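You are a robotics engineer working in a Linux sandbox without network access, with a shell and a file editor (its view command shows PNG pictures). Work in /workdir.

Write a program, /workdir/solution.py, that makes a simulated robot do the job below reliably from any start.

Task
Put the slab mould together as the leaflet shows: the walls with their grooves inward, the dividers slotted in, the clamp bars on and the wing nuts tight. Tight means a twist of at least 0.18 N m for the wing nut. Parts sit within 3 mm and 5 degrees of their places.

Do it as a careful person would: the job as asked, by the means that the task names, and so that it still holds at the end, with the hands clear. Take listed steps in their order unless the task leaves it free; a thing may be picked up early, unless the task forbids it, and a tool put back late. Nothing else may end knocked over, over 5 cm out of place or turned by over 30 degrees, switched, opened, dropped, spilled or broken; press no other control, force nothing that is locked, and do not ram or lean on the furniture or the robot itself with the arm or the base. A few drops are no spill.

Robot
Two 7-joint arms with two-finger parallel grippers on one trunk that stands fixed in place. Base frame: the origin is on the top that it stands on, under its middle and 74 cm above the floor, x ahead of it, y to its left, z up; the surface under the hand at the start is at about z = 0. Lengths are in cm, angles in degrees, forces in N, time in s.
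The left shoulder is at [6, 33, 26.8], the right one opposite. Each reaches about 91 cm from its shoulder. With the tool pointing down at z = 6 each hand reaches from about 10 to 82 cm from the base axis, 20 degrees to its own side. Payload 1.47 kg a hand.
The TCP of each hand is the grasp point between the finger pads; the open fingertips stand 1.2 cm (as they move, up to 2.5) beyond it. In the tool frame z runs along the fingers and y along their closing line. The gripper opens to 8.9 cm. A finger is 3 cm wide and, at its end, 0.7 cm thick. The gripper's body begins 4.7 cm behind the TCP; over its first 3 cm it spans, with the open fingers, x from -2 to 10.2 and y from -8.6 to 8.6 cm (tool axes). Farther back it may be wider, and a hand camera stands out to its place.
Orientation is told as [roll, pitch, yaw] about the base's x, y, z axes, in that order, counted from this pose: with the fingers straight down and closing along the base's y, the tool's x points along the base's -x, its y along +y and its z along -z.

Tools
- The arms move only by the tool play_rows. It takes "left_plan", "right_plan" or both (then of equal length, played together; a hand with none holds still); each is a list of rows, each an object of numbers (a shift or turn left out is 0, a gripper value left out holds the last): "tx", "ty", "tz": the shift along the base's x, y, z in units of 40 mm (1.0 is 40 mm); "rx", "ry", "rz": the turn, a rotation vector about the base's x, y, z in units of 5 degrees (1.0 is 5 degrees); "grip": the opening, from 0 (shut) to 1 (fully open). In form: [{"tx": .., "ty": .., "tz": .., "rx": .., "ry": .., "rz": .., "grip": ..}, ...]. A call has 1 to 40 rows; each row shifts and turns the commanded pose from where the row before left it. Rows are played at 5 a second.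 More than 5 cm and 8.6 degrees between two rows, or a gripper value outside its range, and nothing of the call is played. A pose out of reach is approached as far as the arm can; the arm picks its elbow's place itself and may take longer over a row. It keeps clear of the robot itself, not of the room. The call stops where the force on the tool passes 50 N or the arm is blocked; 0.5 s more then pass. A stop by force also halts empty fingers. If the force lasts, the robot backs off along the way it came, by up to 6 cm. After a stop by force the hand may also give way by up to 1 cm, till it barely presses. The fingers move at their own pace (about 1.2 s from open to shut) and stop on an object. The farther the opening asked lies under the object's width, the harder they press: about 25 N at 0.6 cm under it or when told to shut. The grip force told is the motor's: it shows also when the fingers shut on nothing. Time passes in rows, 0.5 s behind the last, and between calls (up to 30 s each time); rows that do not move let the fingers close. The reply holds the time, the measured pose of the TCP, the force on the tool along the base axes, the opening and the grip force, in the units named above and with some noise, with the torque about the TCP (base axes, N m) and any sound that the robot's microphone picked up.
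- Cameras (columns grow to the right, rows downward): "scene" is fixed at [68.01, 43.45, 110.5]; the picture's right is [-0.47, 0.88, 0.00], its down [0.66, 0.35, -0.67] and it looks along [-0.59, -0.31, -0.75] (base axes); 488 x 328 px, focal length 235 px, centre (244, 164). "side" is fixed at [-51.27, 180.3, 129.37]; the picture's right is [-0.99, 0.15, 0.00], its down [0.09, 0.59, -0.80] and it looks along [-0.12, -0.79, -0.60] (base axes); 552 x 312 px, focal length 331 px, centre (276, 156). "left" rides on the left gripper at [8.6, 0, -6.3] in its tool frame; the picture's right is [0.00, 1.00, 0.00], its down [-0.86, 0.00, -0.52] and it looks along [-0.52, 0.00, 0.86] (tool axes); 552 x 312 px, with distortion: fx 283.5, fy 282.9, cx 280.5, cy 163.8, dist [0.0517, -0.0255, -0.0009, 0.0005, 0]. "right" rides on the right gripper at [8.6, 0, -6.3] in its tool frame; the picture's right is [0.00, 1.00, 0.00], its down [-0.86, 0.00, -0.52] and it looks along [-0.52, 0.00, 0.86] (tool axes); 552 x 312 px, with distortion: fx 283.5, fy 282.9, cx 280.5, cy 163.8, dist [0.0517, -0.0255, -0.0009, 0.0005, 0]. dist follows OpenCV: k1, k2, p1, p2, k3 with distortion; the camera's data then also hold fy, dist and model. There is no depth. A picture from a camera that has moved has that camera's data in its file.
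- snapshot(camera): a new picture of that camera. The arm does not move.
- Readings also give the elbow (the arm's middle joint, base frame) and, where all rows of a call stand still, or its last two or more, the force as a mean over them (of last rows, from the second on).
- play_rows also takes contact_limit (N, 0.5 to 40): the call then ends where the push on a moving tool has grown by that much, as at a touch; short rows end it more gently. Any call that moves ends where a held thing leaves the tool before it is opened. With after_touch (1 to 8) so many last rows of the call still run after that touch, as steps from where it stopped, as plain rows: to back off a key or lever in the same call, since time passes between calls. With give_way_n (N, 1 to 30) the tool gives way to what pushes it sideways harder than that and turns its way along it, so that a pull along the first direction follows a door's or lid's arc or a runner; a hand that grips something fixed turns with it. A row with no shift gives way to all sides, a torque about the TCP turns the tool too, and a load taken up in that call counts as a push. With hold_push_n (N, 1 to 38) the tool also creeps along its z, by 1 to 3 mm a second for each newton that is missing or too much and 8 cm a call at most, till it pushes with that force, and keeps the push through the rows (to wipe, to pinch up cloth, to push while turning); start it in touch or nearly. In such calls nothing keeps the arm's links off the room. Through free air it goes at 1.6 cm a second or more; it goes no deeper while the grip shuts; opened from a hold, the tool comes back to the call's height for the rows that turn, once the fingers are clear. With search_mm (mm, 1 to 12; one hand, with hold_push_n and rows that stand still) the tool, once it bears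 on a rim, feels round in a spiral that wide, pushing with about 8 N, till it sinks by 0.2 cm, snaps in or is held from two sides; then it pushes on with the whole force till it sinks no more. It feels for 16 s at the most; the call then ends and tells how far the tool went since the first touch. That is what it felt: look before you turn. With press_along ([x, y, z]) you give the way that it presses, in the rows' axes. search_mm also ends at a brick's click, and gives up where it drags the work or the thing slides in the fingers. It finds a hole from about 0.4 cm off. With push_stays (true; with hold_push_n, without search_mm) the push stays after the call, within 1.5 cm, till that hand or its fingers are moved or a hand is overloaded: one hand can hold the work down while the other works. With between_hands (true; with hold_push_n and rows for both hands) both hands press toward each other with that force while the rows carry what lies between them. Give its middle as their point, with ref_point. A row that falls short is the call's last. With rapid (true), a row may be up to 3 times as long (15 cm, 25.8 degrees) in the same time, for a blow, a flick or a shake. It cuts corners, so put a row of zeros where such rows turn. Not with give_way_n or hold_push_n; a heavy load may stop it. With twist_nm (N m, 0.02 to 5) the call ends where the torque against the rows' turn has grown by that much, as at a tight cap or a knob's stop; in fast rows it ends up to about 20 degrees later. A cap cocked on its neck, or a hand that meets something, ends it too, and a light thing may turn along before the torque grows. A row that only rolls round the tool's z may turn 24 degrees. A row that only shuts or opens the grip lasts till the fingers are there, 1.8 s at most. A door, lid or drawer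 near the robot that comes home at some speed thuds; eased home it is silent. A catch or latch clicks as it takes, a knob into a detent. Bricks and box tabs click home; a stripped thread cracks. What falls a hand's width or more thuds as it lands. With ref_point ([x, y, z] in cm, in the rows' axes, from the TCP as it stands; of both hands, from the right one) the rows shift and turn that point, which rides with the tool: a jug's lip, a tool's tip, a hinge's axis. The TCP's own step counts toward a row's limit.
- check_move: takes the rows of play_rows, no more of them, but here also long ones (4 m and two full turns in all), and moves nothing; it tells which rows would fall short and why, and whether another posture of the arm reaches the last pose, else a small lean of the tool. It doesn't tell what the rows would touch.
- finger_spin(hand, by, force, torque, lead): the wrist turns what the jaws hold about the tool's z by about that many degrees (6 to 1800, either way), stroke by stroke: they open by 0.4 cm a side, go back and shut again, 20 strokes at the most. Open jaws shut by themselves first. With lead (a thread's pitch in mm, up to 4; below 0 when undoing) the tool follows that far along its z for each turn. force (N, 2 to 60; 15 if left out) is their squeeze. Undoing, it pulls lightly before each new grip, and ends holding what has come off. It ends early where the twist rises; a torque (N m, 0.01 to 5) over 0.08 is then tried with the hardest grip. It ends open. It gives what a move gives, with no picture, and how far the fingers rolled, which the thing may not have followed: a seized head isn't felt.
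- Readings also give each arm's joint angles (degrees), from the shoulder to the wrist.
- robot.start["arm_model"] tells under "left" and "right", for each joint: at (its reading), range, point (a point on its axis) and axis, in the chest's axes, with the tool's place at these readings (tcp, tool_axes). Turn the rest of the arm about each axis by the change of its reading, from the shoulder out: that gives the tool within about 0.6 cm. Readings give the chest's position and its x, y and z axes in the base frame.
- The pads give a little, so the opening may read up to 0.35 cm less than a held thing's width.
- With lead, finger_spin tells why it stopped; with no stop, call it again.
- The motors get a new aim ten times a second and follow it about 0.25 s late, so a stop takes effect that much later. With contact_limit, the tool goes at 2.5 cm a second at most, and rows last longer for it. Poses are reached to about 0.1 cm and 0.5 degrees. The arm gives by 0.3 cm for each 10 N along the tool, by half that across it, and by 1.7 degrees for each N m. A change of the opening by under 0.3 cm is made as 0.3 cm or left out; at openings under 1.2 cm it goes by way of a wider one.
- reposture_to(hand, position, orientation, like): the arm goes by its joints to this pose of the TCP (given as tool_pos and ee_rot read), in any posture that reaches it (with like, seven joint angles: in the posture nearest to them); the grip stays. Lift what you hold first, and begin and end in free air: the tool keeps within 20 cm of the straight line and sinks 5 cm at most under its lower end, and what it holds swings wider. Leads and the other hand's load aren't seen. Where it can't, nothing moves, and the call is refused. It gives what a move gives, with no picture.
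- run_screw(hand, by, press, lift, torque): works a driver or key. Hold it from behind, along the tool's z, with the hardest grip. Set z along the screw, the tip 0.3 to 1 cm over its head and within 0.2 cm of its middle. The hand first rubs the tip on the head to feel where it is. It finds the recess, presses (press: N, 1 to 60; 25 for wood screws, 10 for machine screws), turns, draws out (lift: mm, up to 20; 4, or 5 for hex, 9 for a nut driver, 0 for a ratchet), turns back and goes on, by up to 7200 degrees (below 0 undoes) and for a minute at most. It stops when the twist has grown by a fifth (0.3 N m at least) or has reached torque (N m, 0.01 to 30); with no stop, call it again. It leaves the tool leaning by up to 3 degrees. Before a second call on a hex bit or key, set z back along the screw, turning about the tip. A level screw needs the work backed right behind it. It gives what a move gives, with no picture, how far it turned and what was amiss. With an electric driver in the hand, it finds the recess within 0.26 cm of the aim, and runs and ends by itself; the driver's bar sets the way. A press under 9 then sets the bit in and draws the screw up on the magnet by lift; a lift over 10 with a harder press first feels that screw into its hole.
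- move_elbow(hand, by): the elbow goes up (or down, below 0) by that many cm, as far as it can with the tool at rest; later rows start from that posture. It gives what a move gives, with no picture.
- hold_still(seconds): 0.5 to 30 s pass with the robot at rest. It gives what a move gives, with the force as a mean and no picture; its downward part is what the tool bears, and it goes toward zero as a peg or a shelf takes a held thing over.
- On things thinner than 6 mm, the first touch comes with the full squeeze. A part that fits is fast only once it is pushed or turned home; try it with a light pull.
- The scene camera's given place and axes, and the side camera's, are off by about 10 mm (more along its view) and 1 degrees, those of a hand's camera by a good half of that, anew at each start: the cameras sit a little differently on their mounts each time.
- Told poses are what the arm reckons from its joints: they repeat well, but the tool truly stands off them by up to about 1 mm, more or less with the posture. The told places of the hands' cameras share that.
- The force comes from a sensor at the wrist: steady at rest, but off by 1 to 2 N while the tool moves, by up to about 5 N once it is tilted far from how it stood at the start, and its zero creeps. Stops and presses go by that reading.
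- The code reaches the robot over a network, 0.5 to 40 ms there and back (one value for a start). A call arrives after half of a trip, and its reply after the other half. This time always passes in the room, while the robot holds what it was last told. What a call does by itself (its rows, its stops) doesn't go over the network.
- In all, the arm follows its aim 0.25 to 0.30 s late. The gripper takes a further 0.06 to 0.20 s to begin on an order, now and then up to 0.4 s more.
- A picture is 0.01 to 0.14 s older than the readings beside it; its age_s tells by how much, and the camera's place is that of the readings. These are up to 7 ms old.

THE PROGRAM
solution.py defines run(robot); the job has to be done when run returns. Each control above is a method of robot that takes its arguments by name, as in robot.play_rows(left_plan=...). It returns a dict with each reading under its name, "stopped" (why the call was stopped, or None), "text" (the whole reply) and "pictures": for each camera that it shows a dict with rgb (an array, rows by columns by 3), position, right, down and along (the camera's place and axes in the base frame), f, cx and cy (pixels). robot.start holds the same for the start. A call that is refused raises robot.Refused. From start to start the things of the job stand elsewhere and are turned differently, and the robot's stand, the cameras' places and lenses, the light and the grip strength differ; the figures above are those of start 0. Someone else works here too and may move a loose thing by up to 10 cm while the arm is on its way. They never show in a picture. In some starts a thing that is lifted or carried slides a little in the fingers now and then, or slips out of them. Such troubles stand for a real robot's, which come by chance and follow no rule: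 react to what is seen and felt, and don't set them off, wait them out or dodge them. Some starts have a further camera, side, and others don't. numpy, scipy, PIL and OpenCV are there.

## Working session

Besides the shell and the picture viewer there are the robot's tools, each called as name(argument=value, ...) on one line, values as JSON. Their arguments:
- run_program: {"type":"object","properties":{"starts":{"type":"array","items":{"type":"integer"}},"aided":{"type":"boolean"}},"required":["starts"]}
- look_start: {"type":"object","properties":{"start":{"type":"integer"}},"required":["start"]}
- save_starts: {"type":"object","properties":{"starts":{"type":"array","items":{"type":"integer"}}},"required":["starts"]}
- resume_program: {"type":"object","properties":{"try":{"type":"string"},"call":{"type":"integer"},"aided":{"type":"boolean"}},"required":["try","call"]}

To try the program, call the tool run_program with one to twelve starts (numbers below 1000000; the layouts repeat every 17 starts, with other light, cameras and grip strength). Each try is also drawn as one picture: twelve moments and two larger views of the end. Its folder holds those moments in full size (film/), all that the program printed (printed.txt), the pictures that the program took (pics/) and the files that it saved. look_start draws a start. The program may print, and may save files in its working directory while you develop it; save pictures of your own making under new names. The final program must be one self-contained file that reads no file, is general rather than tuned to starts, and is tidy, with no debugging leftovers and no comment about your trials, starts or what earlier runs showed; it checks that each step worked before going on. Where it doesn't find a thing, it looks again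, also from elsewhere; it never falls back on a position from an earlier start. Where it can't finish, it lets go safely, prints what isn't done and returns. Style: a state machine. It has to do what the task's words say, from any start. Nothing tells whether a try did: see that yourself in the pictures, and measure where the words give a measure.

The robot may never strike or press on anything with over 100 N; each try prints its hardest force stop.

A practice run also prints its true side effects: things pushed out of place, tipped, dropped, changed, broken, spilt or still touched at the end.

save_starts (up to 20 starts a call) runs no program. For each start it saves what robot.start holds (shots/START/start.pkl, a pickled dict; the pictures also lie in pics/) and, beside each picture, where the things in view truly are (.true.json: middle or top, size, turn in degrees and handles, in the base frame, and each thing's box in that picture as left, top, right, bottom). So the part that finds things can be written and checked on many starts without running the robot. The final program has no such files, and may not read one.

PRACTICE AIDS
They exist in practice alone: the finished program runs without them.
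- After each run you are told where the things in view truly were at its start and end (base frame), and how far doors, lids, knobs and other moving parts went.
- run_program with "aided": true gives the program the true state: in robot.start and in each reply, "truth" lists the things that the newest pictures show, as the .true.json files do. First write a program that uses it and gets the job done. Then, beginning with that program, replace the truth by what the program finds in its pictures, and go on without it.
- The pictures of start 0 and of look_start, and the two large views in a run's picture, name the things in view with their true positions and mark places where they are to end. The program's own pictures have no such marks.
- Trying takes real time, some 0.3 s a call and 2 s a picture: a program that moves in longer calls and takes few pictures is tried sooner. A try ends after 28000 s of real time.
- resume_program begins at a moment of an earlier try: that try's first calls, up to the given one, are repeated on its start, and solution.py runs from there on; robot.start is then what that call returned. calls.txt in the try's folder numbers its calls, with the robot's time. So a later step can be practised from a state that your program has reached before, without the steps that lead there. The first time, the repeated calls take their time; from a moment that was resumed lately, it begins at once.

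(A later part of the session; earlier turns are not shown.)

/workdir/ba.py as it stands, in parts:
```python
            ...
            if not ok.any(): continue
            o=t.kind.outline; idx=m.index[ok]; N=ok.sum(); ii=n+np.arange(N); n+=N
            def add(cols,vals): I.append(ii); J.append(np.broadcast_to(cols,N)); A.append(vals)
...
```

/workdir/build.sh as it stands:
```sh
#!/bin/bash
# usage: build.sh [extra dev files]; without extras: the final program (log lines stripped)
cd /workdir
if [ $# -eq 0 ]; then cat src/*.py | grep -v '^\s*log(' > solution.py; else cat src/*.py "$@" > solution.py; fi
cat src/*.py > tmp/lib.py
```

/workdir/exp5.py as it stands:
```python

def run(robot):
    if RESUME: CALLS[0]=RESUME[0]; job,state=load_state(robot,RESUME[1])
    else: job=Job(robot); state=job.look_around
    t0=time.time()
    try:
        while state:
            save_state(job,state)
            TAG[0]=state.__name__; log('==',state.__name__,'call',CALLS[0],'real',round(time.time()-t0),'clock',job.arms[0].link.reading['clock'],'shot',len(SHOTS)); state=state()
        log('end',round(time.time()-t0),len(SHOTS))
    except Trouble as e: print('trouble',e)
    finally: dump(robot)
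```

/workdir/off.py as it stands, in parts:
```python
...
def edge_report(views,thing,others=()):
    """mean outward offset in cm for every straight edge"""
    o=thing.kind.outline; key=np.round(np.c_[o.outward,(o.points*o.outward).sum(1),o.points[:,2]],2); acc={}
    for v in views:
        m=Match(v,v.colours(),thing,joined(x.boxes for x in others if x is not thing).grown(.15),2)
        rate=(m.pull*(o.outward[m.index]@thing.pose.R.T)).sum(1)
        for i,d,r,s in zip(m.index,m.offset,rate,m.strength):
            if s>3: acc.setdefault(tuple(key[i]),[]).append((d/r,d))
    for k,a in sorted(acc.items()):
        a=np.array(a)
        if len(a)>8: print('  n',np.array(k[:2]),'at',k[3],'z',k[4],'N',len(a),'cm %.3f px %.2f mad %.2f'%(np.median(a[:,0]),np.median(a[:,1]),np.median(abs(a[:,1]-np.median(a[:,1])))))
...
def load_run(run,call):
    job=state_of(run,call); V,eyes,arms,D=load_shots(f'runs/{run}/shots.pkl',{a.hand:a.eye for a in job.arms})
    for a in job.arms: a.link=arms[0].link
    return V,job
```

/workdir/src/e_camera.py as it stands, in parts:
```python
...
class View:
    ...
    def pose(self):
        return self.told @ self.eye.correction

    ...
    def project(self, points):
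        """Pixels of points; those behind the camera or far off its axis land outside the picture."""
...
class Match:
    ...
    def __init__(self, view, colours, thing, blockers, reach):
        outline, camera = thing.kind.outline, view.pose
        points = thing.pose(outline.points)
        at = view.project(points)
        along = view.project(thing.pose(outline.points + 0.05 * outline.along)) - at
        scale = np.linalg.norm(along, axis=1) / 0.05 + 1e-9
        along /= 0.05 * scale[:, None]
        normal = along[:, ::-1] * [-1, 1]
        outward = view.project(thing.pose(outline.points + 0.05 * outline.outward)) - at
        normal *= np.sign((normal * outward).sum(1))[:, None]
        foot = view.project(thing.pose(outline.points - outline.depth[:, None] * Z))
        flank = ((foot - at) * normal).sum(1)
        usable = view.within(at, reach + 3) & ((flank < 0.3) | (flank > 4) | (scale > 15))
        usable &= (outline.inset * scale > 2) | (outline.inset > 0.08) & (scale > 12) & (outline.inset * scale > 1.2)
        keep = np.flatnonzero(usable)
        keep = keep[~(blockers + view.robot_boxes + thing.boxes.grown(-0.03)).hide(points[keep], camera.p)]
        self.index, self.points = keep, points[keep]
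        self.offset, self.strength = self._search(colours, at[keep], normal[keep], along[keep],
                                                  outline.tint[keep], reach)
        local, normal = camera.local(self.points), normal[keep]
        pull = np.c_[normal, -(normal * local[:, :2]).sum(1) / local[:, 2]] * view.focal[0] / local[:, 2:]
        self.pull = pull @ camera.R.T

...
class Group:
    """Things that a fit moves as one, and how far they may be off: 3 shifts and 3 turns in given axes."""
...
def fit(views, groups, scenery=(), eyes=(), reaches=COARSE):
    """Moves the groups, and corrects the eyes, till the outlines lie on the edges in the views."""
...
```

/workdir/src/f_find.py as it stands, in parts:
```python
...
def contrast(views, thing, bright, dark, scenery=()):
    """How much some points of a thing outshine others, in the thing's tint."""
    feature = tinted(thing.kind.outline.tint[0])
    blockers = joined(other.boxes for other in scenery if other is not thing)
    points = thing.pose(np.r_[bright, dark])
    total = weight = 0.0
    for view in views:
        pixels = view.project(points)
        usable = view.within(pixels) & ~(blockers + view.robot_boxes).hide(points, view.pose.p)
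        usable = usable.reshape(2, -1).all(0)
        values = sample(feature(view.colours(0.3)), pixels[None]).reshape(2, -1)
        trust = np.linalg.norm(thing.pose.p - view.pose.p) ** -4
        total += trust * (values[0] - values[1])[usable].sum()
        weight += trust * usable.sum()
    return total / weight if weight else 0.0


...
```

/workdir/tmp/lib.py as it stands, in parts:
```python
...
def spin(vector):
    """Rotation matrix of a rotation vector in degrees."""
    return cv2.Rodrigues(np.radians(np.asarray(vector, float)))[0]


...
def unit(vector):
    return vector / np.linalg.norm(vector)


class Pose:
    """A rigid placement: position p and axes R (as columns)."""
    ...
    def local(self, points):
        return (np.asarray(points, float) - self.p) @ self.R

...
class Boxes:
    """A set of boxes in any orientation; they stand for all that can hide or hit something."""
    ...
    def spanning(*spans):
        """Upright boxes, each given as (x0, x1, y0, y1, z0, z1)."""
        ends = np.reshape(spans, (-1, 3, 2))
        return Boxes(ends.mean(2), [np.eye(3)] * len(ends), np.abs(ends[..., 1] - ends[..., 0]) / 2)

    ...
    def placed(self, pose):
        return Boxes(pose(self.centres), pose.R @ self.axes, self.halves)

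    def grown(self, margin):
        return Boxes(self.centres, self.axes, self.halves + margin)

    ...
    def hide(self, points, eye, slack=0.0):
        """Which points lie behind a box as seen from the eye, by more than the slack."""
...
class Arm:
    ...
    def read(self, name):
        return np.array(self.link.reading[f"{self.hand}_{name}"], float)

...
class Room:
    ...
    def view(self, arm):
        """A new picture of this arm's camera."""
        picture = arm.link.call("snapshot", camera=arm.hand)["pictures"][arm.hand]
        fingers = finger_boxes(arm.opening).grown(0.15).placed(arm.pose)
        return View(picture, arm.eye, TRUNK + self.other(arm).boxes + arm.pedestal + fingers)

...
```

View /workdir/tmp/m1.png

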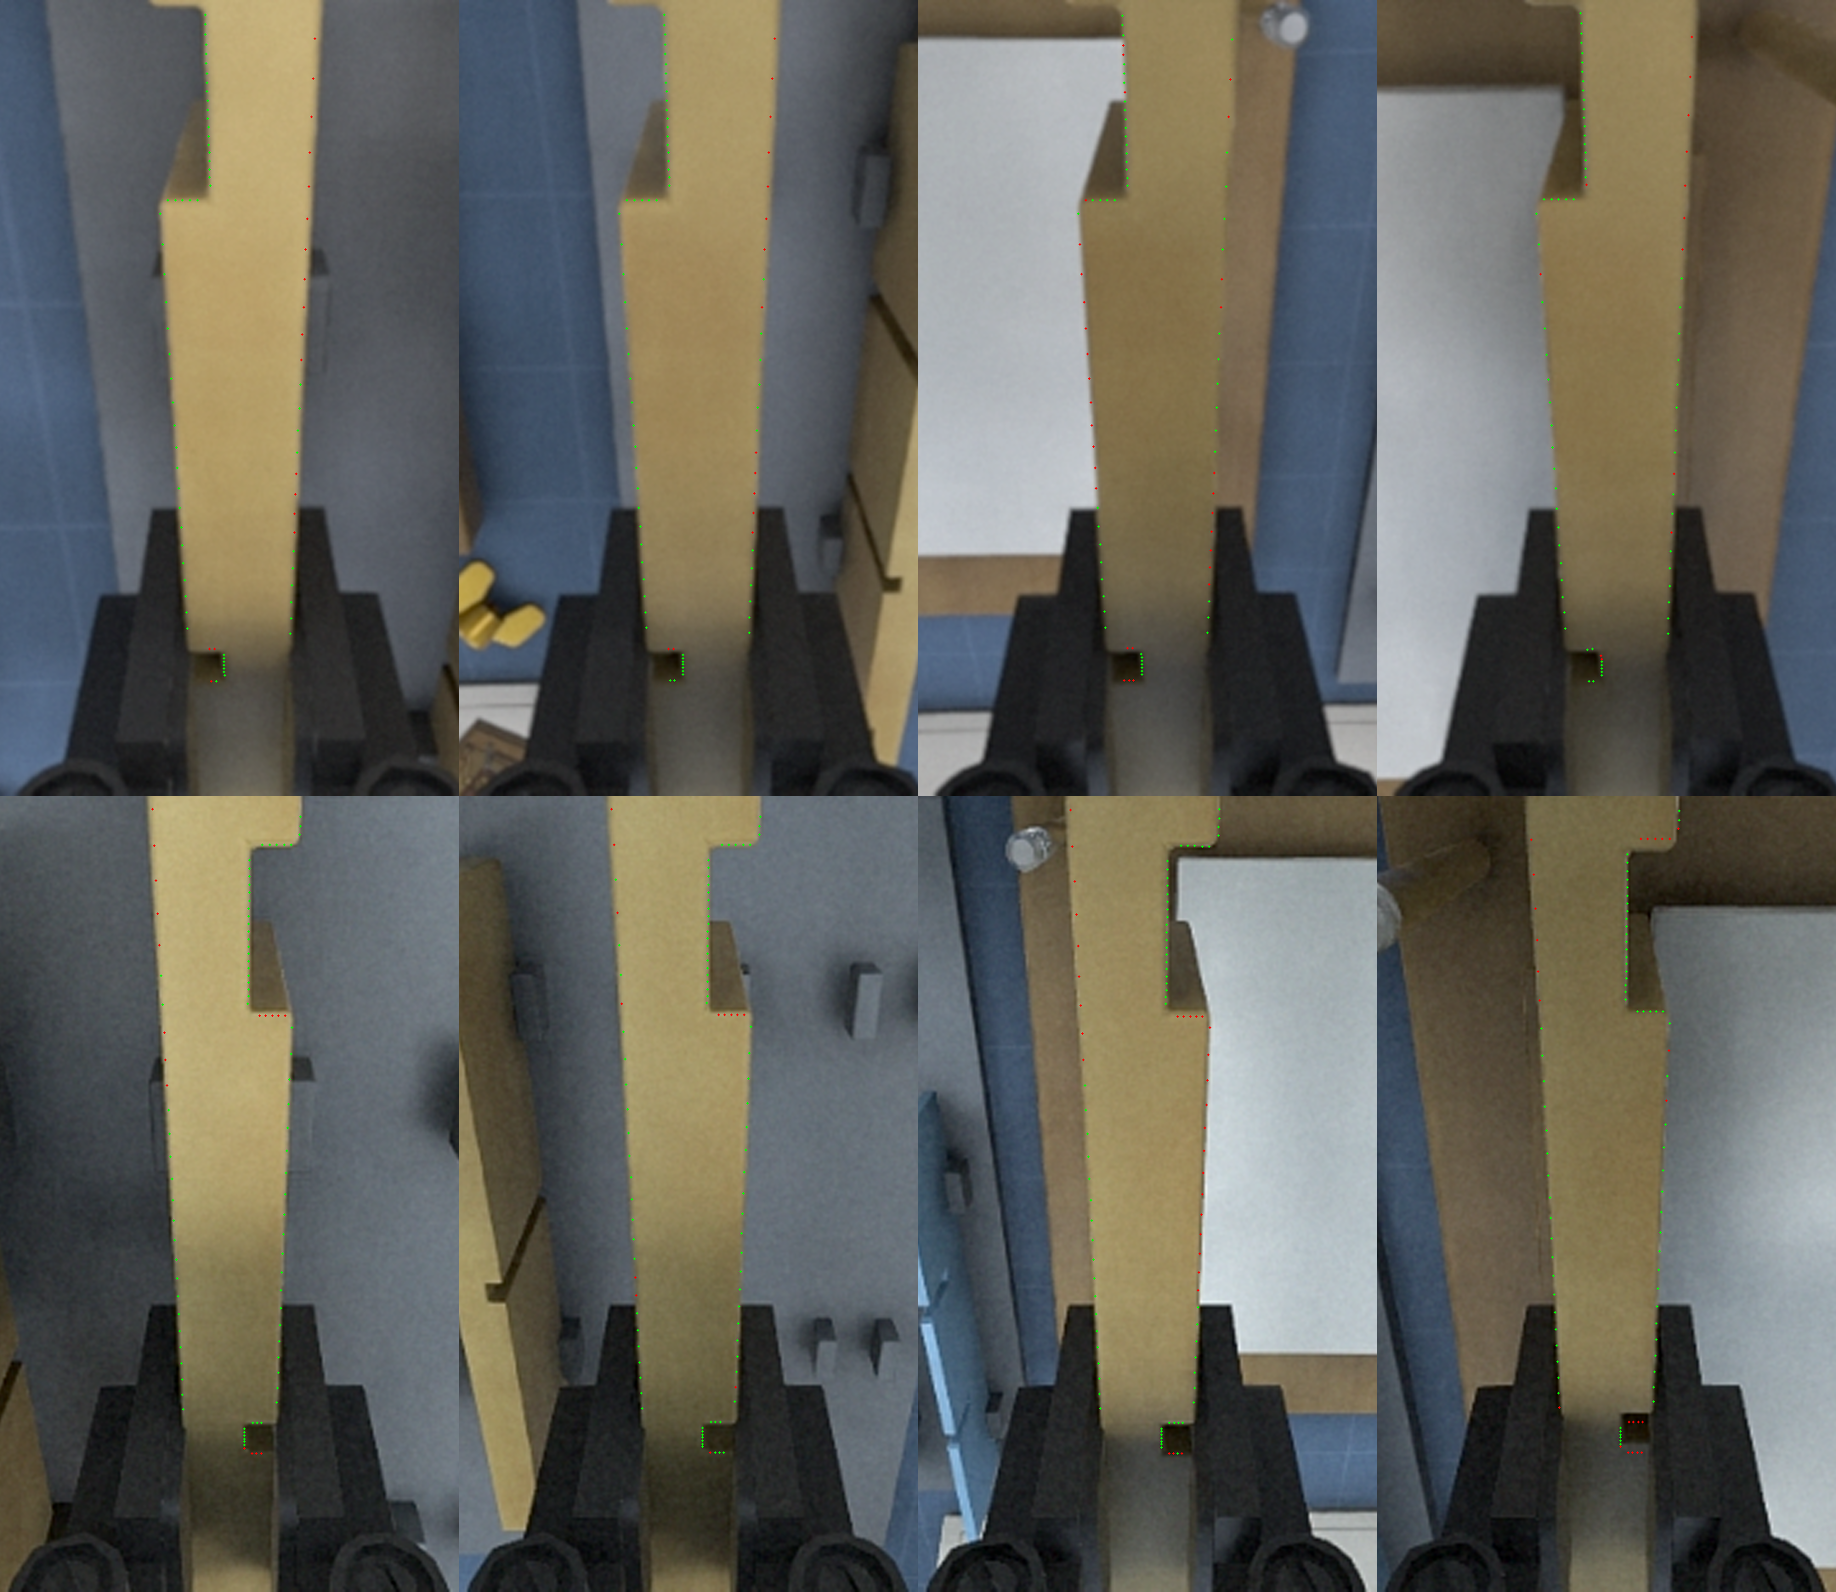

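```bash
cd /workdir; cat > src/d_parts.py <<'E'


# ---------------------------------------------------------------- the parts

PLATE_TOP = 2.0
FLOOR_TOP = 2.6
RIM = 7.0
STUD_TOP = 9.4
STUDS = [(x, y) for x in (9.0, -9.0) for y in (11.0, -11.0)]
HOLDER_TOP = 0.8
GROOVE_DEPTH = 0.4
CELL = 2.87

# Mixes of red, green and blue in which a top face is brighter than what lies beside it.
WHITE_TINT = np.array([0.0, 0.3, 1.0])
WOOD_TINT = np.array([1.0, 0.0, -0.6])
BLUE_TINT = np.array([-1.2, 1.0, 0.7])
RED_TINT = np.array([1.0, -1.0, 0.0])


def sides_of(corners):
    return zip(corners, corners[1:] + corners[:1])


def rectangle(x0, x1, y0, y1):
    return [(x0, y0), (x1, y0), (x1, y1), (x0, y1)]


class Outline:
    """Points along the edges of faces that are level in a frame.

    Each face is (corners anticlockwise, z, depth of its flank, tint, radius of its edges).
    """

    def __init__(self, faces, frame=Pose()):
        samples = []
        for corners, z, *looks in faces:
            for start, end in sides_of(corners):
                start, end = frame(np.r_[start, z]), frame(np.r_[end, z])
                length, along = np.linalg.norm(end - start), unit(end - start)
                count = max(1, round(length / (0.06 if length < 1.5 else 0.15 if length < 3 else 0.25)))
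                for at in (np.arange(count) + 0.5) * length / count:
                    samples.append((start + at * along, along, min(at, length - at), *looks))
        self.points, self.along, self.inset, self.depth, self.tint, self.radius = map(np.array, zip(*samples))
        self.normal = frame.R[:, 2]
        self.outward = np.cross(self.along, self.normal)

    def seen_from(self, eye):
        """Where the rounded edges show to an eye."""
        rays = eye - self.points
        angle = np.minimum(np.arctan2(rays @ self.normal, -(rays * self.outward).sum(1)), 1.15)[:, None]
        return self.points - self.radius[:, None] * ((1 - np.sin(angle)) * self.outward
                                                     + (1 - np.cos(angle)) * self.normal)


def prism(loops, thickness, tint, frame, radius=0.07):
    """Outlines of the four long sides of a flat shape, whose loops lie in a frame's middle plane."""
    half, outlines = max(y for _, y in loops[0]), []
    for _ in range(2):
        outlines.append(Outline([(loop, thickness / 2, thickness, tint, radius) for loop in loops], frame))
        runs = [rectangle(end[0], start[0], -thickness / 2, thickness / 2)
                for start, end in sides_of(loops[0]) if start[1] == end[1] == half]
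        outlines.append(Outline([(run, half, 2 * half, tint, radius) for run in runs], frame @ Pose(R=spin(-90 * X))))
        loops = [[(x, -y) for x, y in loop[::-1]] for loop in loops]
        frame = frame @ Pose(R=spin(180 * X))
    return outlines


def notched(length, width, notches, depth):
    """A rectangle with notches, given as (place, width), in its +y side."""
    top = width / 2
    corners = [(-length / 2, top), (-length / 2, -top), (length / 2, -top), (length / 2, top)]
    for place, gap in sorted(notches, reverse=True):
        high, low = place + gap / 2, place - gap / 2
        corners += [(high, top), (high, top - depth), (low, top - depth), (low, top)]
    return corners


class Kind:
    """The shape of a part: x along its length, z up, the origin in the middle of its foot."""

    def __init__(self, name, size, outlines, boxes=None, grooves=()):
        self.name, self.outlines, self.grooves = name, outlines, grooves
        self.size = np.array(size, float)
        self.length, self.width, self.height = size
        self.middle = self.height / 2 * Z
        self.boxes = boxes or Boxes(self.middle, np.eye(3), self.size / 2)


def wall(name, length, grooves):
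    """A wall whose grooves face its +y."""
    outlines = prism([notched(length, 1.2, grooves, GROOVE_DEPTH)], 5.0, WOOD_TINT, Pose(2.5 * Z))
    return Kind(name, (length, 1.2, 5.0), outlines, grooves=[(place, 0.6 - GROOVE_DEPTH, 0) for place, _ in grooves])


def divider(name, length, slots, slots_face):
    frame = Pose(2.2 * Z, spin(90 * slots_face * X))
    shape = notched(length, 4.4, [(place, 0.52) for place in slots], 2.2)
    return Kind(name, (length, 0.4, 4.4), prism([shape], 0.4, BLUE_TINT, frame))


def clamp_bar():
    holes = [[(x + 0.33 * math.cos(a), -0.33 * math.sin(a)) for a in np.arange(12) * math.pi / 6] for x in (-11, 11)]
    shape = rectangle(-12.2, 12.2, -1.1, 1.1)
    return Kind("clamp bar", (24.4, 2.2, 1.2), prism([shape] + holes, 1.2, RED_TINT, Pose(0.6 * Z)))


def mould_base():
    ledges = [(-7.475, 7.475, y - 0.38, y + 0.38) for y in (-9.845, 9.845)]
    ledges += [(x - 0.44, x + 0.44, y - 0.98, y + 0.98) for x in (-11.315, 11.315) for y in (-8.8, 8.8)]
    levels = [((-12.165, 12.165, -12.36, 12.36), 0.0, PLATE_TOP, WOOD_TINT, 0.15),
              ((-8.345, 8.345, -8.145, 8.145), PLATE_TOP, FLOOR_TOP, WHITE_TINT, 0.07)]
    levels += [(ledge, PLATE_TOP, PLATE_TOP + 0.8, WOOD_TINT, 0.07) for ledge in ledges]
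    spans = [span + (low, high) for span, low, high, _, _ in levels]
    spans += [(x - 0.3, x + 0.3, y - 0.3, y + 0.3, PLATE_TOP, STUD_TOP) for x, y in STUDS]
    faces = [(rectangle(*span), high, high - low, tint, radius) for span, low, high, tint, radius in levels]
    return Kind("base", (24.4, 24.8, PLATE_TOP), [Outline(faces)], Boxes.spanning(*spans))


BASE = mould_base()
LONG_WALL = wall("long wall", 21.6, [(-9.0, 1.32), (-CELL, 0.52), (CELL, 0.52), (9.0, 1.32)])
SHORT_WALL = wall("short wall", 17.08, [(0.0, 0.52)])
TWO_SLOT = divider("two-slot divider", 17.48, [-CELL, CELL], 1)
ONE_SLOT = divider("one-slot divider", 17.08, [0.0], -1)
BAR = clamp_bar()


class Thing:
    """A part and where it is."""

    def __init__(self, kind, pose):
        self.kind, self.pose = kind, pose

    @property
    def boxes(self):
        return self.kind.boxes.placed(self.pose)

    @property
    def middle(self):
        return self.pose(self.kind.middle)

    @property
    def outline(self):
        """The outline of the side that faces up."""
        return max(self.kind.outlines, key=lambda outline: self.pose.R[2] @ outline.normal)
E
python - <<'E'
def sub(f,a,b,n=1):
    s=open(f).read(); assert a in s,(f,a); open(f,'w').write(s.replace(a,b) if n==0 else s.replace(a,b,n))
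sub('src/e_camera.py','''        outline, camera = thing.kind.outline, view.pose
        points = thing.pose(outline.points)
        at = view.project(points)
        along = view.project(thing.pose(outline.points + 0.05 * outline.along)) - at
''','''        outline, camera = thing.outline, view.pose
        edges = outline.seen_from(thing.pose.local(camera.p))
        points = thing.pose(edges)
        at = view.project(points)
        along = view.project(thing.pose(edges + 0.05 * outline.along)) - at
''')
sub('src/e_camera.py','outline.points + 0.05 * outline.outward','edges + 0.05 * outline.outward')
sub('src/e_camera.py','outline.points - outline.depth[:, None] * Z','edges - outline.depth[:, None] * outline.normal')
sub('src/e_camera.py','''        keep = keep[~(blockers + view.robot_boxes + thing.boxes.grown(-0.03)).hide(points[keep], camera.p)]''','''        blockers = blockers + view.robot_boxes + thing.boxes.grown(-0.03)
        keep = keep[~blockers.hide(thing.pose(outline.points[keep]), camera.p)]''')
sub('src/f_find.py','thing.kind.outline.tint[0]','thing.outline.tint[0]')
sub('src/f_find.py','kind.outline.tint[0]','kind.outlines[0].tint[0]')
sub('off.py','o=thing.kind.outline;','o=thing.outline;')
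sub('ba.py','o=t.kind.outline;','o=t.outline;')
E
./build.sh devlog.py exp5.py
python ba.py runs/012_start1/shots.pkl runs/012_start13/shots.pkl runs/013_start0/shots.pkl 2>&1 | cut -c1-100 | sed -n '4,50p' | tr -d "()'," | paste - - | column -t -s$'\t'
cat > t7.py <<'E'
exec(open('off.py').read())
for call,ids in ((127,(33,34,35,36,37,38)),(193,(41,42,43,44,45,46)),(276,(49,50))):
    V,job=load_run('014_start0',call); held=job.arm.held
    for i in ids:
        v=V[i]; t=Thing(held.kind,v.tool@held.pose); g=Group([t],(1,.1,.5,0,4,.3),Pose(v.tool.p,t.pose.R)); fit([v],[g]); 
        print(i,g.quality,g.total)
E
python t7.py
```

```text
33 0.9876543209876543 [ 0.046  0.017  0.047 -0.    -0.051 -0.112]
34 1.0 [-0.013 -0.003  0.058 -0.     0.216 -0.042]
35 0.7590361445783133 [-0.015 -0.035  0.085  0.     1.131  0.035]
36 0.9753086419753086 [ 0.012  0.004  0.047 -0.    -0.251  0.014]
37 0.9506172839506173 [ 0.055  0.006  0.029 -0.    -0.174  0.064]
38 1.0 [ 0.034 -0.018  0.063 -0.     0.15   0.071]
41 0.9891304347826086 [-0.002  0.008  0.028 -0.    -0.178  0.16 ]
42 0.9782608695652174 [-0.003  0.007  0.041  0.    -0.337  0.116]
43 0.776595744680851 [ 0.052 -0.041  0.084 -0.    -0.991  0.059]
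44 0.9270833333333334 [ 0.065 -0.026 -0.202 -0.     0.586 -0.039]
45 0.9375 [ 0.049 -0.056 -0.204 -0.     0.439 -0.052]
46 0.9680851063829787 [ 0.023 -0.02  -0.218 -0.    -0.199  0.036]
49 1.0 [-0.023 -0.002  0.13   0.     0.772 -0.119]
50 1.0 [-0.03   0.007  0.127 -0.     1.389 -0.07 ]bash: column: command not found
```

```bash
cd /workdir && ls && wc -l src/*.py && cat build.sh res.sh && cat src/a_head.py src/b_boxes.py
```

```text
an1.py
ba.py
base_lib.py
build.sh
cal1.py
devlog.py
exp1.py
exp2.py
exp3.py
exp4.py
exp5.py
fit_base.py
fit_div.py
fit_walls.py
fitgeo.py
gripfit.py
layouts.py
montage.py
o1.py
o2.py
off.py
out.txt
pics
res.sh
runs
shots
show_truth.py
solution.py
src
start0
t1.py
t2.py
t3.py
t4.py
t5.py
t6.py
t7.py
tmp
vlib.py
  100 src/a_head.py
   74 src/b_boxes.py
  245 src/c_arm.py
  145 src/d_parts.py
  194 src/e_camera.py
  170 src/f_find.py
   74 src/fa_mould.py
  152 src/g_room.py
   25 src/ga_grips.py
  224 src/h_job.py
 1403 total
#!/bin/bash
# usage: build.sh [extra dev files]; without extras: the final program (log lines stripped)
cd /workdir
if [ $# -eq 0 ]; then cat src/*.py | grep -v '^\s*log(' > solution.py; else cat src/*.py "$@" > solution.py; fi
cat src/*.py > tmp/lib.py
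#!/bin/bash
# usage: res.sh RUN CALL [exp]  -> solution.py that resumes there
cd /workdir; python - "$1" "$2" <<'P'
import pickle,sys
S=pickle.load(open(f'runs/{sys.argv[1]}/states.pkl','rb')); c=int(sys.argv[2])
open('tmp/resume.py','w').write(f'\nRESUME=({c},{S[c]!r})\n')
P
./build.sh devlog.py tmp/resume.py ${3:-exp5.py}
"""Assembles the slab mould: long walls, short walls, dividers, clamp bars and wing nuts.

Lengths are in cm and angles in degrees. The job runs as a state machine (class Job).
"""
import contextlib
import functools
import itertools
import math

import cv2
import numpy as np
from scipy.spatial.transform import Rotation

HANDS = ("left", "right")
X, Y, Z = np.eye(3)
TOOL_DOWN = np.diag([-1.0, 1.0, -1.0])


class Trouble(Exception):
    """A step did not work; the state machine decides how to go on."""


# ---------------------------------------------------------------- poses

def spin(vector):
    """Rotation matrix of a rotation vector in degrees."""
    return cv2.Rodrigues(np.radians(np.asarray(vector, float)))[0]


def spin_of(matrix):
    """Rotation vector in degrees of a rotation matrix."""
    return Rotation.from_matrix(matrix).as_rotvec(degrees=True)


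def wrap(angle, period=360.0):
    return (angle + period / 2) % period - period / 2


def heading(vector):
    return math.degrees(math.atan2(vector[1], vector[0]))


def direction(angle):
    return np.array([math.cos(math.radians(angle)), math.sin(math.radians(angle)), 0.0])


def unit(vector):
    return vector / np.linalg.norm(vector)


class Pose:
    """A rigid placement: position p and axes R (as columns)."""

    def __init__(self, p=(0, 0, 0), R=None):
        self.p = np.array(p, float)
        self.R = np.eye(3) if R is None else np.array(R, float)

    def __matmul__(self, other):
        return Pose(self.p + self.R @ other.p, self.R @ other.R)

    def __call__(self, points):
        return np.asarray(points, float) @ self.R.T + self.p

    def local(self, points):
        return (np.asarray(points, float) - self.p) @ self.R

    def inv(self):
        return Pose(-self.p @ self.R, self.R.T)

    def moved(self, shift):
        return Pose(self.p + shift, self.R)

    def raised(self, height):
        return self.moved(height * Z)

    def at_height(self, height):
        return self.raised(height - self.p[2])

    def turned(self, vector, about=None):
        """This pose turned by a rotation vector (outer axes) about a point."""
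        about = self.p if about is None else np.asarray(about, float)
        turn = spin(vector)
        return Pose(about + turn @ (self.p - about), turn @ self.R)

    def gap(self, other):
        """Shift and turn (outer axes) that lead from this pose to the other."""
        return other.p - self.p, spin_of(other.R @ self.R.T)

    @property
    def yaw(self):
        return heading(self.R[:, 0])


def flat(x, y, z=0.0, yaw=0.0):
    return Pose((x, y, z), spin(yaw * Z))


def tool_axes(yaw, pitch=0.0, roll=0.0):
    return spin(yaw * Z) @ spin(pitch * Y) @ spin(roll * X) @ TOOL_DOWN



# ---------------------------------------------------------------- boxes

class Boxes:
    """A set of boxes in any orientation; they stand for all that can hide or hit something."""

    def __init__(self, centres=(), axes=(), halves=()):
        self.centres = np.reshape(centres, (-1, 3)).astype(float)
        self.axes = np.reshape(axes, (-1, 3, 3)).astype(float)
        self.halves = np.reshape(halves, (-1, 3)).astype(float)

    @staticmethod
    def spanning(*spans):
        """Upright boxes, each given as (x0, x1, y0, y1, z0, z1)."""
        ends = np.reshape(spans, (-1, 3, 2))
        return Boxes(ends.mean(2), [np.eye(3)] * len(ends), np.abs(ends[..., 1] - ends[..., 0]) / 2)

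    @staticmethod
    def rod(start, end, radius, overhang=0.0):
        along = unit(end - start)
        across = unit(np.cross(along, X if abs(along[2]) > 0.9 else Z))
        return Boxes((start + end) / 2, np.c_[along, across, np.cross(along, across)],
                     (np.linalg.norm(end - start) / 2 + overhang, radius, radius))

    @staticmethod
    def column(x, y, radius, low, high):
        """A round column, as three boxes that make a hexagon."""
        return Boxes([(x, y, (low + high) / 2)] * 3, [spin(60 * turn * Z) for turn in range(3)],
                     [(radius, 0.58 * radius, (high - low) / 2)] * 3)

    def __add__(self, other):
        return Boxes(np.r_[self.centres, other.centres], np.r_[self.axes, other.axes],
                     np.r_[self.halves, other.halves])

    def placed(self, pose):
        return Boxes(pose(self.centres), pose.R @ self.axes, self.halves)

    def grown(self, margin):
        return Boxes(self.centres, self.axes, self.halves + margin)

    def corners(self):
        signs = np.array([(x, y, z) for x in (-1, 1) for y in (-1, 1) for z in (-1, 1)])
        return self.centres[:, None] + (signs * self.halves[:, None]) @ self.axes.transpose(0, 2, 1)

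    def distance(self, other):
        """Lower bound of the gap between two sets (separating axes); below 0 they overlap."""
        if not len(self.centres) or not len(other.centres):
            return math.inf
        ours, theirs = np.broadcast_arrays(self.axes.transpose(0, 2, 1)[:, None],
                                           other.axes.transpose(0, 2, 1)[None])
        crossed = np.cross(ours[:, :, :, None], theirs[:, :, None]).reshape(*ours.shape[:2], 9, 3)
        crossed /= np.maximum(np.linalg.norm(crossed, axis=3, keepdims=True), 1e-3)
        tests = np.concatenate([ours, theirs, crossed], 2)
        apart = np.abs(tests @ (other.centres[None] - self.centres[:, None])[..., None])
        apart -= np.abs(tests @ self.axes[:, None]) @ self.halves[:, None, :, None]
        apart -= np.abs(tests @ other.axes[None]) @ other.halves[None, :, :, None]
        return float(apart.max(2).min())

    def hide(self, points, eye, slack=0.0):
        """Which points lie behind a box as seen from the eye, by more than the slack."""
        rays = points - eye
        last = 1 - slack / np.linalg.norm(rays, axis=1)
        hidden = np.zeros(len(points), bool)
        for centre, axes, half in zip(self.centres, self.axes, self.halves):
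            start, way = (eye - centre) @ axes, rays @ axes + 1e-9
            low, high = (-half - start) / way, (half - start) / way
            enter, leave = np.minimum(low, high).max(1), np.maximum(low, high).min(1)
            hidden |= (enter < leave) & (enter > 0) & (enter < last)
        return hidden


def joined(sets):
    return sum(sets, Boxes())
```

```bash
cd /workdir && cat src/c_arm.py
```

```text
# ---------------------------------------------------------------- arms

FULL_OPEN = 8.87
CAMERA_AT = np.array([8.6, 0.0, -6.3])
CAMERA_SLANT = 31.2
CAMERA_ALONG = spin(-CAMERA_SLANT * Y) @ Z


def finger_reach(opening):
    """How far the fingertips stand beyond the TCP at this opening."""
    return float(np.interp(opening, [0, 1.3, 2.7, 4.0, 5.0, 6.2, 7.5, 8.87],
                           [2.47, 2.53, 2.52, 2.44, 2.32, 2.09, 1.73, 1.24]))


def finger_boxes(opening):
    tip, pad, spans = finger_reach(opening), opening / 2, []
    for side in (1, -1):
        spans += [(-1.55, 1.55, side * pad, side * (pad + 0.7), tip - 5.0, tip),
                  (-1.0, 1.0, side * pad, side * (pad + 1.3), tip - 5.0, tip - 1.1),
                  (-1.7, 1.7, side * max(pad - 0.3, 0), side * (pad + 3.0), -4.7, tip - 4.3)]
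    return Boxes.spanning(*spans)


def gripper_boxes(opening, body_margin=0.0):
    """The fingers, the gripper's body and the camera, in the tool's frame."""
    knuckle = 6.2 + 0.27 * opening
    return finger_boxes(opening) + Boxes.spanning(
        (-2.0, 2.0, -knuckle, knuckle, -9.5, -4.7), (-3.8, 3.8, -5.6, 5.6, -17.0, -6.0),
        (3.8, 10.2, -2.0, 2.0, -10.5, -4.7)).grown(body_margin)


class Chain:
    """Kinematics of one arm."""

    def __init__(self, model, chest):
        self.zero = np.array(model["at"], float)
        self.limits = np.array(model["range"], float)
        self.points = chest(model["point"])
        self.axes = np.array(model["axis"], float) @ chest.R.T
        self.axes /= np.linalg.norm(self.axes, axis=1)[:, None]
        axes = Rotation.from_matrix(np.array(model["tool_axes"], float).T).as_matrix()
        self.tool = chest @ Pose(model["tcp"], axes)
        self.shoulder = self.points[0]
        self.sense = np.sign(self.axes[0, 2])

    def frames(self, joints):
        """The tool's pose, and a point and the axis of every joint."""
        R, p = np.eye(3), np.zeros(3)
        points, axes = [], []
        for point, axis, angle in zip(self.points, self.axes, joints - self.zero):
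            points.append(R @ point + p)
            axes.append(R @ axis)
            R = R @ spin(axis * angle)
            p = points[-1] - R @ point
        return Pose(p, R) @ self.tool, np.array(points), np.array(axes)

    def links(self, joints):
        """Boxes around the upper arm, the forearm and the wrist."""
        tool, points, _ = self.frames(joints)
        return (Boxes.rod(points[1], points[2], 8.0, 5.0) + Boxes.rod(points[3], points[4], 7.5, 5.0)
                + Boxes.rod(points[4], points[6], 5.5, 4.5) + Boxes.rod(points[6], tool(-16 * Z), 4.2))

    def solve(self, pose, loosely=False):
        """Elbow-up joint angles for a tool pose, or None where it is out of reach."""
        azimuth = heading(pose.p - 25 * pose.R[:, 2] - self.shoulder)
        side = pose.R[:, 1]
        roll = (heading(side) - 90 - azimuth) % 360 if abs(side[2]) < 0.7 else \
            (heading(-pose.R[:, 0]) - azimuth) % 360
        joints = np.array([self.sense * azimuth, 0, 0, 115, 0, 65, self.sense * (180 - roll)])
        free = [0, 1, 3, 4, 5, 6]
        for _ in range(40):
            tool, points, axes = self.frames(joints)
            shift, turn = tool.gap(pose)
            error = np.r_[shift, 20 * np.radians(turn)]
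            if np.linalg.norm(error) < 0.02:
                joints[6] = wrap(joints[6])
                return joints if loosely or self.margin(joints) > 0 else None
            jacobian = np.c_[np.cross(axes, tool.p - points), 20 * axes].T[:, free]
            step = np.degrees(jacobian.T @ np.linalg.solve(jacobian @ jacobian.T + 0.3 * np.eye(6), error))
            joints[free] += step * min(1.0, 20 / np.abs(step).max())
        return None

    def margin(self, joints):
        """Degrees left to the nearest joint limit or to the stretched elbow."""
        return min((joints - self.limits[:, 0]).min(), (self.limits[:, 1] - joints).min(), joints[3] - 27)


def row(shift=(0, 0, 0), turn=(0, 0, 0), opening=None):
    values = dict(zip(("tx", "ty", "tz", "rx", "ry", "rz"),
                      [float(v) / 4 for v in shift] + [float(v) / 5 for v in turn]))
    if opening is not None:
        values["grip"] = float(np.clip(opening / FULL_OPEN, 0, 1))
    return values


def rows_between(start, end, step=3.0, turn_step=7.5):
    shift, turn = start.gap(end)
    count = max(1, math.ceil(max(np.linalg.norm(shift) / step, np.linalg.norm(turn) / turn_step)))
    return [row(shift / count, turn / count)] * count


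class Link:
    """The robot and its newest readings."""

    def __init__(self, robot):
        self.robot = robot
        self.reading = dict(robot.start)

    def call(self, name, **arguments):
        try:
            reply = getattr(self.robot, name)(**arguments)
        except self.robot.Refused as refusal:
            raise Trouble(f"{name} was refused: {refusal}") from None
        self.reading.update(reply)
        return reply


class Arm:
    """Moves of one hand."""

    def __init__(self, link, hand):
        self.link, self.hand = link, hand
        start = link.robot.start
        chest = Pose(start["chest position"], Rotation.from_matrix(np.array(start["chest axes"]).T).as_matrix())
        self.chain = Chain(start["arm_model"][hand], chest)
        self.pedestal = Boxes.column(*self.chain.shoulder[:2], 6.4, 0, 1.5) + \
            Boxes.column(*self.chain.shoulder[:2], 5.0, 0, 15) + Boxes.column(*self.chain.shoulder[:2], 7.5, 15, 33)
        self.held = None
        self.eye = Eye()

    def read(self, name):
        return np.array(self.link.reading[f"{self.hand}_{name}"], float)

    @property
    def pose(self):
        turn = Rotation.from_euler("xyz", self.read("ee_rot"), degrees=True).as_matrix()
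        return Pose(self.read("tool_pos"), turn @ TOOL_DOWN)

    @property
    def opening(self):
        return float(self.read("gripper_width"))

    @property
    def hand_boxes(self):
        """The gripper and what it holds, in the tool's frame."""
        return gripper_boxes(self.opening) + (self.held.boxes if self.held else Boxes())

    @property
    def boxes(self):
        """The whole arm as it stands now."""
        return self.pedestal + self.chain.links(self.read("joint angles")) + self.hand_boxes.placed(self.pose)

    def play(self, rows, **options):
        """Plays rows; returns why they were stopped, or None."""
        for first in range(0, len(rows), 40):
            reply = self.link.call("play_rows", **{f"{self.hand}_plan": rows[first:first + 40]}, **options)
            if reply["stopped"]:
                return reply["stopped"]
        return None

    def arrive(self, rows, goal):
        stopped = self.play(rows + [row()])
        shift, turn = self.pose.gap(goal)
        if stopped or np.linalg.norm(shift) > 0.6 or np.linalg.norm(turn) > 2:
            raise Trouble(f"the {self.hand} hand did not arrive: {stopped or 'it fell short'}")

    def line(self, goal, step=3.0):
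        """A straight move through free air."""
        self.follow([goal], step)

    def follow(self, path, step=3.0):
        """Moves through a list of poses in free air."""
        legs = zip([self.pose] + path, path)
        self.arrive([each for start, end in legs for each in rows_between(start, end, step)], path[-1])

    def straighten(self):
        """Brings the elbow back over the arm where it has wandered off sideways."""
        plain = self.chain.solve(self.pose)
        if plain is not None:
            elbows = [self.chain.frames(joints)[1][2:4] for joints in (plain, self.read("joint angles"))]
            if np.linalg.norm(elbows[0] - elbows[1], axis=1).max() > 4:
                self.reposture(self.pose)

    def reposture(self, goal):
        """Goes to a pose by the joints, into the elbow-up posture."""
        joints = self.chain.solve(goal)
        if joints is None:
            raise Trouble(f"a pose is out of the {self.hand} hand's reach")
        angles = Rotation.from_matrix(goal.R @ TOOL_DOWN).as_euler("xyz", degrees=True)
        self.link.call("reposture_to", hand=self.hand, position=goal.p.tolist(),
                       orientation=angles.tolist(), like=joints.tolist())

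    def set_opening(self, opening):
        self.play([row(opening=opening), row(), row()])
        return self.opening

    def shut(self):
        """Shuts the fingers; returns the width of what they hold."""
        self.play([row(opening=0)] + [row()] * 3)
        return self.opening

    def take(self, thing):
        """Notes a thing as held; the pads have centred it and turned it square to them."""
        pose = self.pose.inv() @ thing.pose
        side = max(np.r_[pose.R.T, -pose.R.T], key=lambda axis: axis[1])
        pose = pose.turned(np.degrees(np.cross(side, Y)), about=np.zeros(3))
        self.held = Thing(thing.kind, Pose(pose.p * [1, 0, 1], pose.R))

    def wrench(self):
        """Force and torque on the tool at rest."""
        self.play([row()] * 3)
        return self.read("contact_force"), self.read("wrist_torque")

    def feel(self, shift, limit=3.0, step=0.15):
        """Moves until the tool touches something; tells whether it did."""
        shift = np.asarray(shift, float)
        count = max(1, math.ceil(np.linalg.norm(shift) / step))
        return self.play([row(shift / count)] * count, contact_limit=limit) is not None

    def settle(self, goal, reach=0.03, turn=0.09, tilt=0.13):
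        """Brings the tool very near a pose.

        The arm comes to rest up to half a control step from its aim, and differently after each
        little excursion; so it makes excursions until the reading is good.
        """
        stages = ((lambda s, t: np.linalg.norm(t[:2]) < tilt, np.zeros(3), goal.R @ [0.9, 0.9, 0]),
                  (lambda s, t: abs(t[2]) < turn, np.zeros(3), 1.3 * Z),
                  (lambda s, t: np.linalg.norm(s[:2]) < reach and abs(s[2]) < 0.08, 0.5 * Z, np.zeros(3)))
        for stage, (good, away, twist) in enumerate(stages):
            for attempt in range(14):
                shift, angles = self.pose.gap(goal)
                if good(shift, angles):
                    break
                gain = 1.0 if attempt == 0 else 0.45
                angles = angles * ([1, 1, 1], [0, 0, 1], [0, 0, 0])[stage]
                lift = away if stage else 0.3 * Z
                self.play([row(lift + gain * shift, twist + gain * angles), row(-lift, -twist), row()])


def looking_at(point, distance, yaw, slant):
    """The tool pose from which the hand camera looks at a point, so many degrees off the vertical."""
    R = tool_axes(yaw, CAMERA_SLANT - slant)
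    return Pose(np.asarray(point, float) - R @ (CAMERA_AT + distance * CAMERA_ALONG), R)
```

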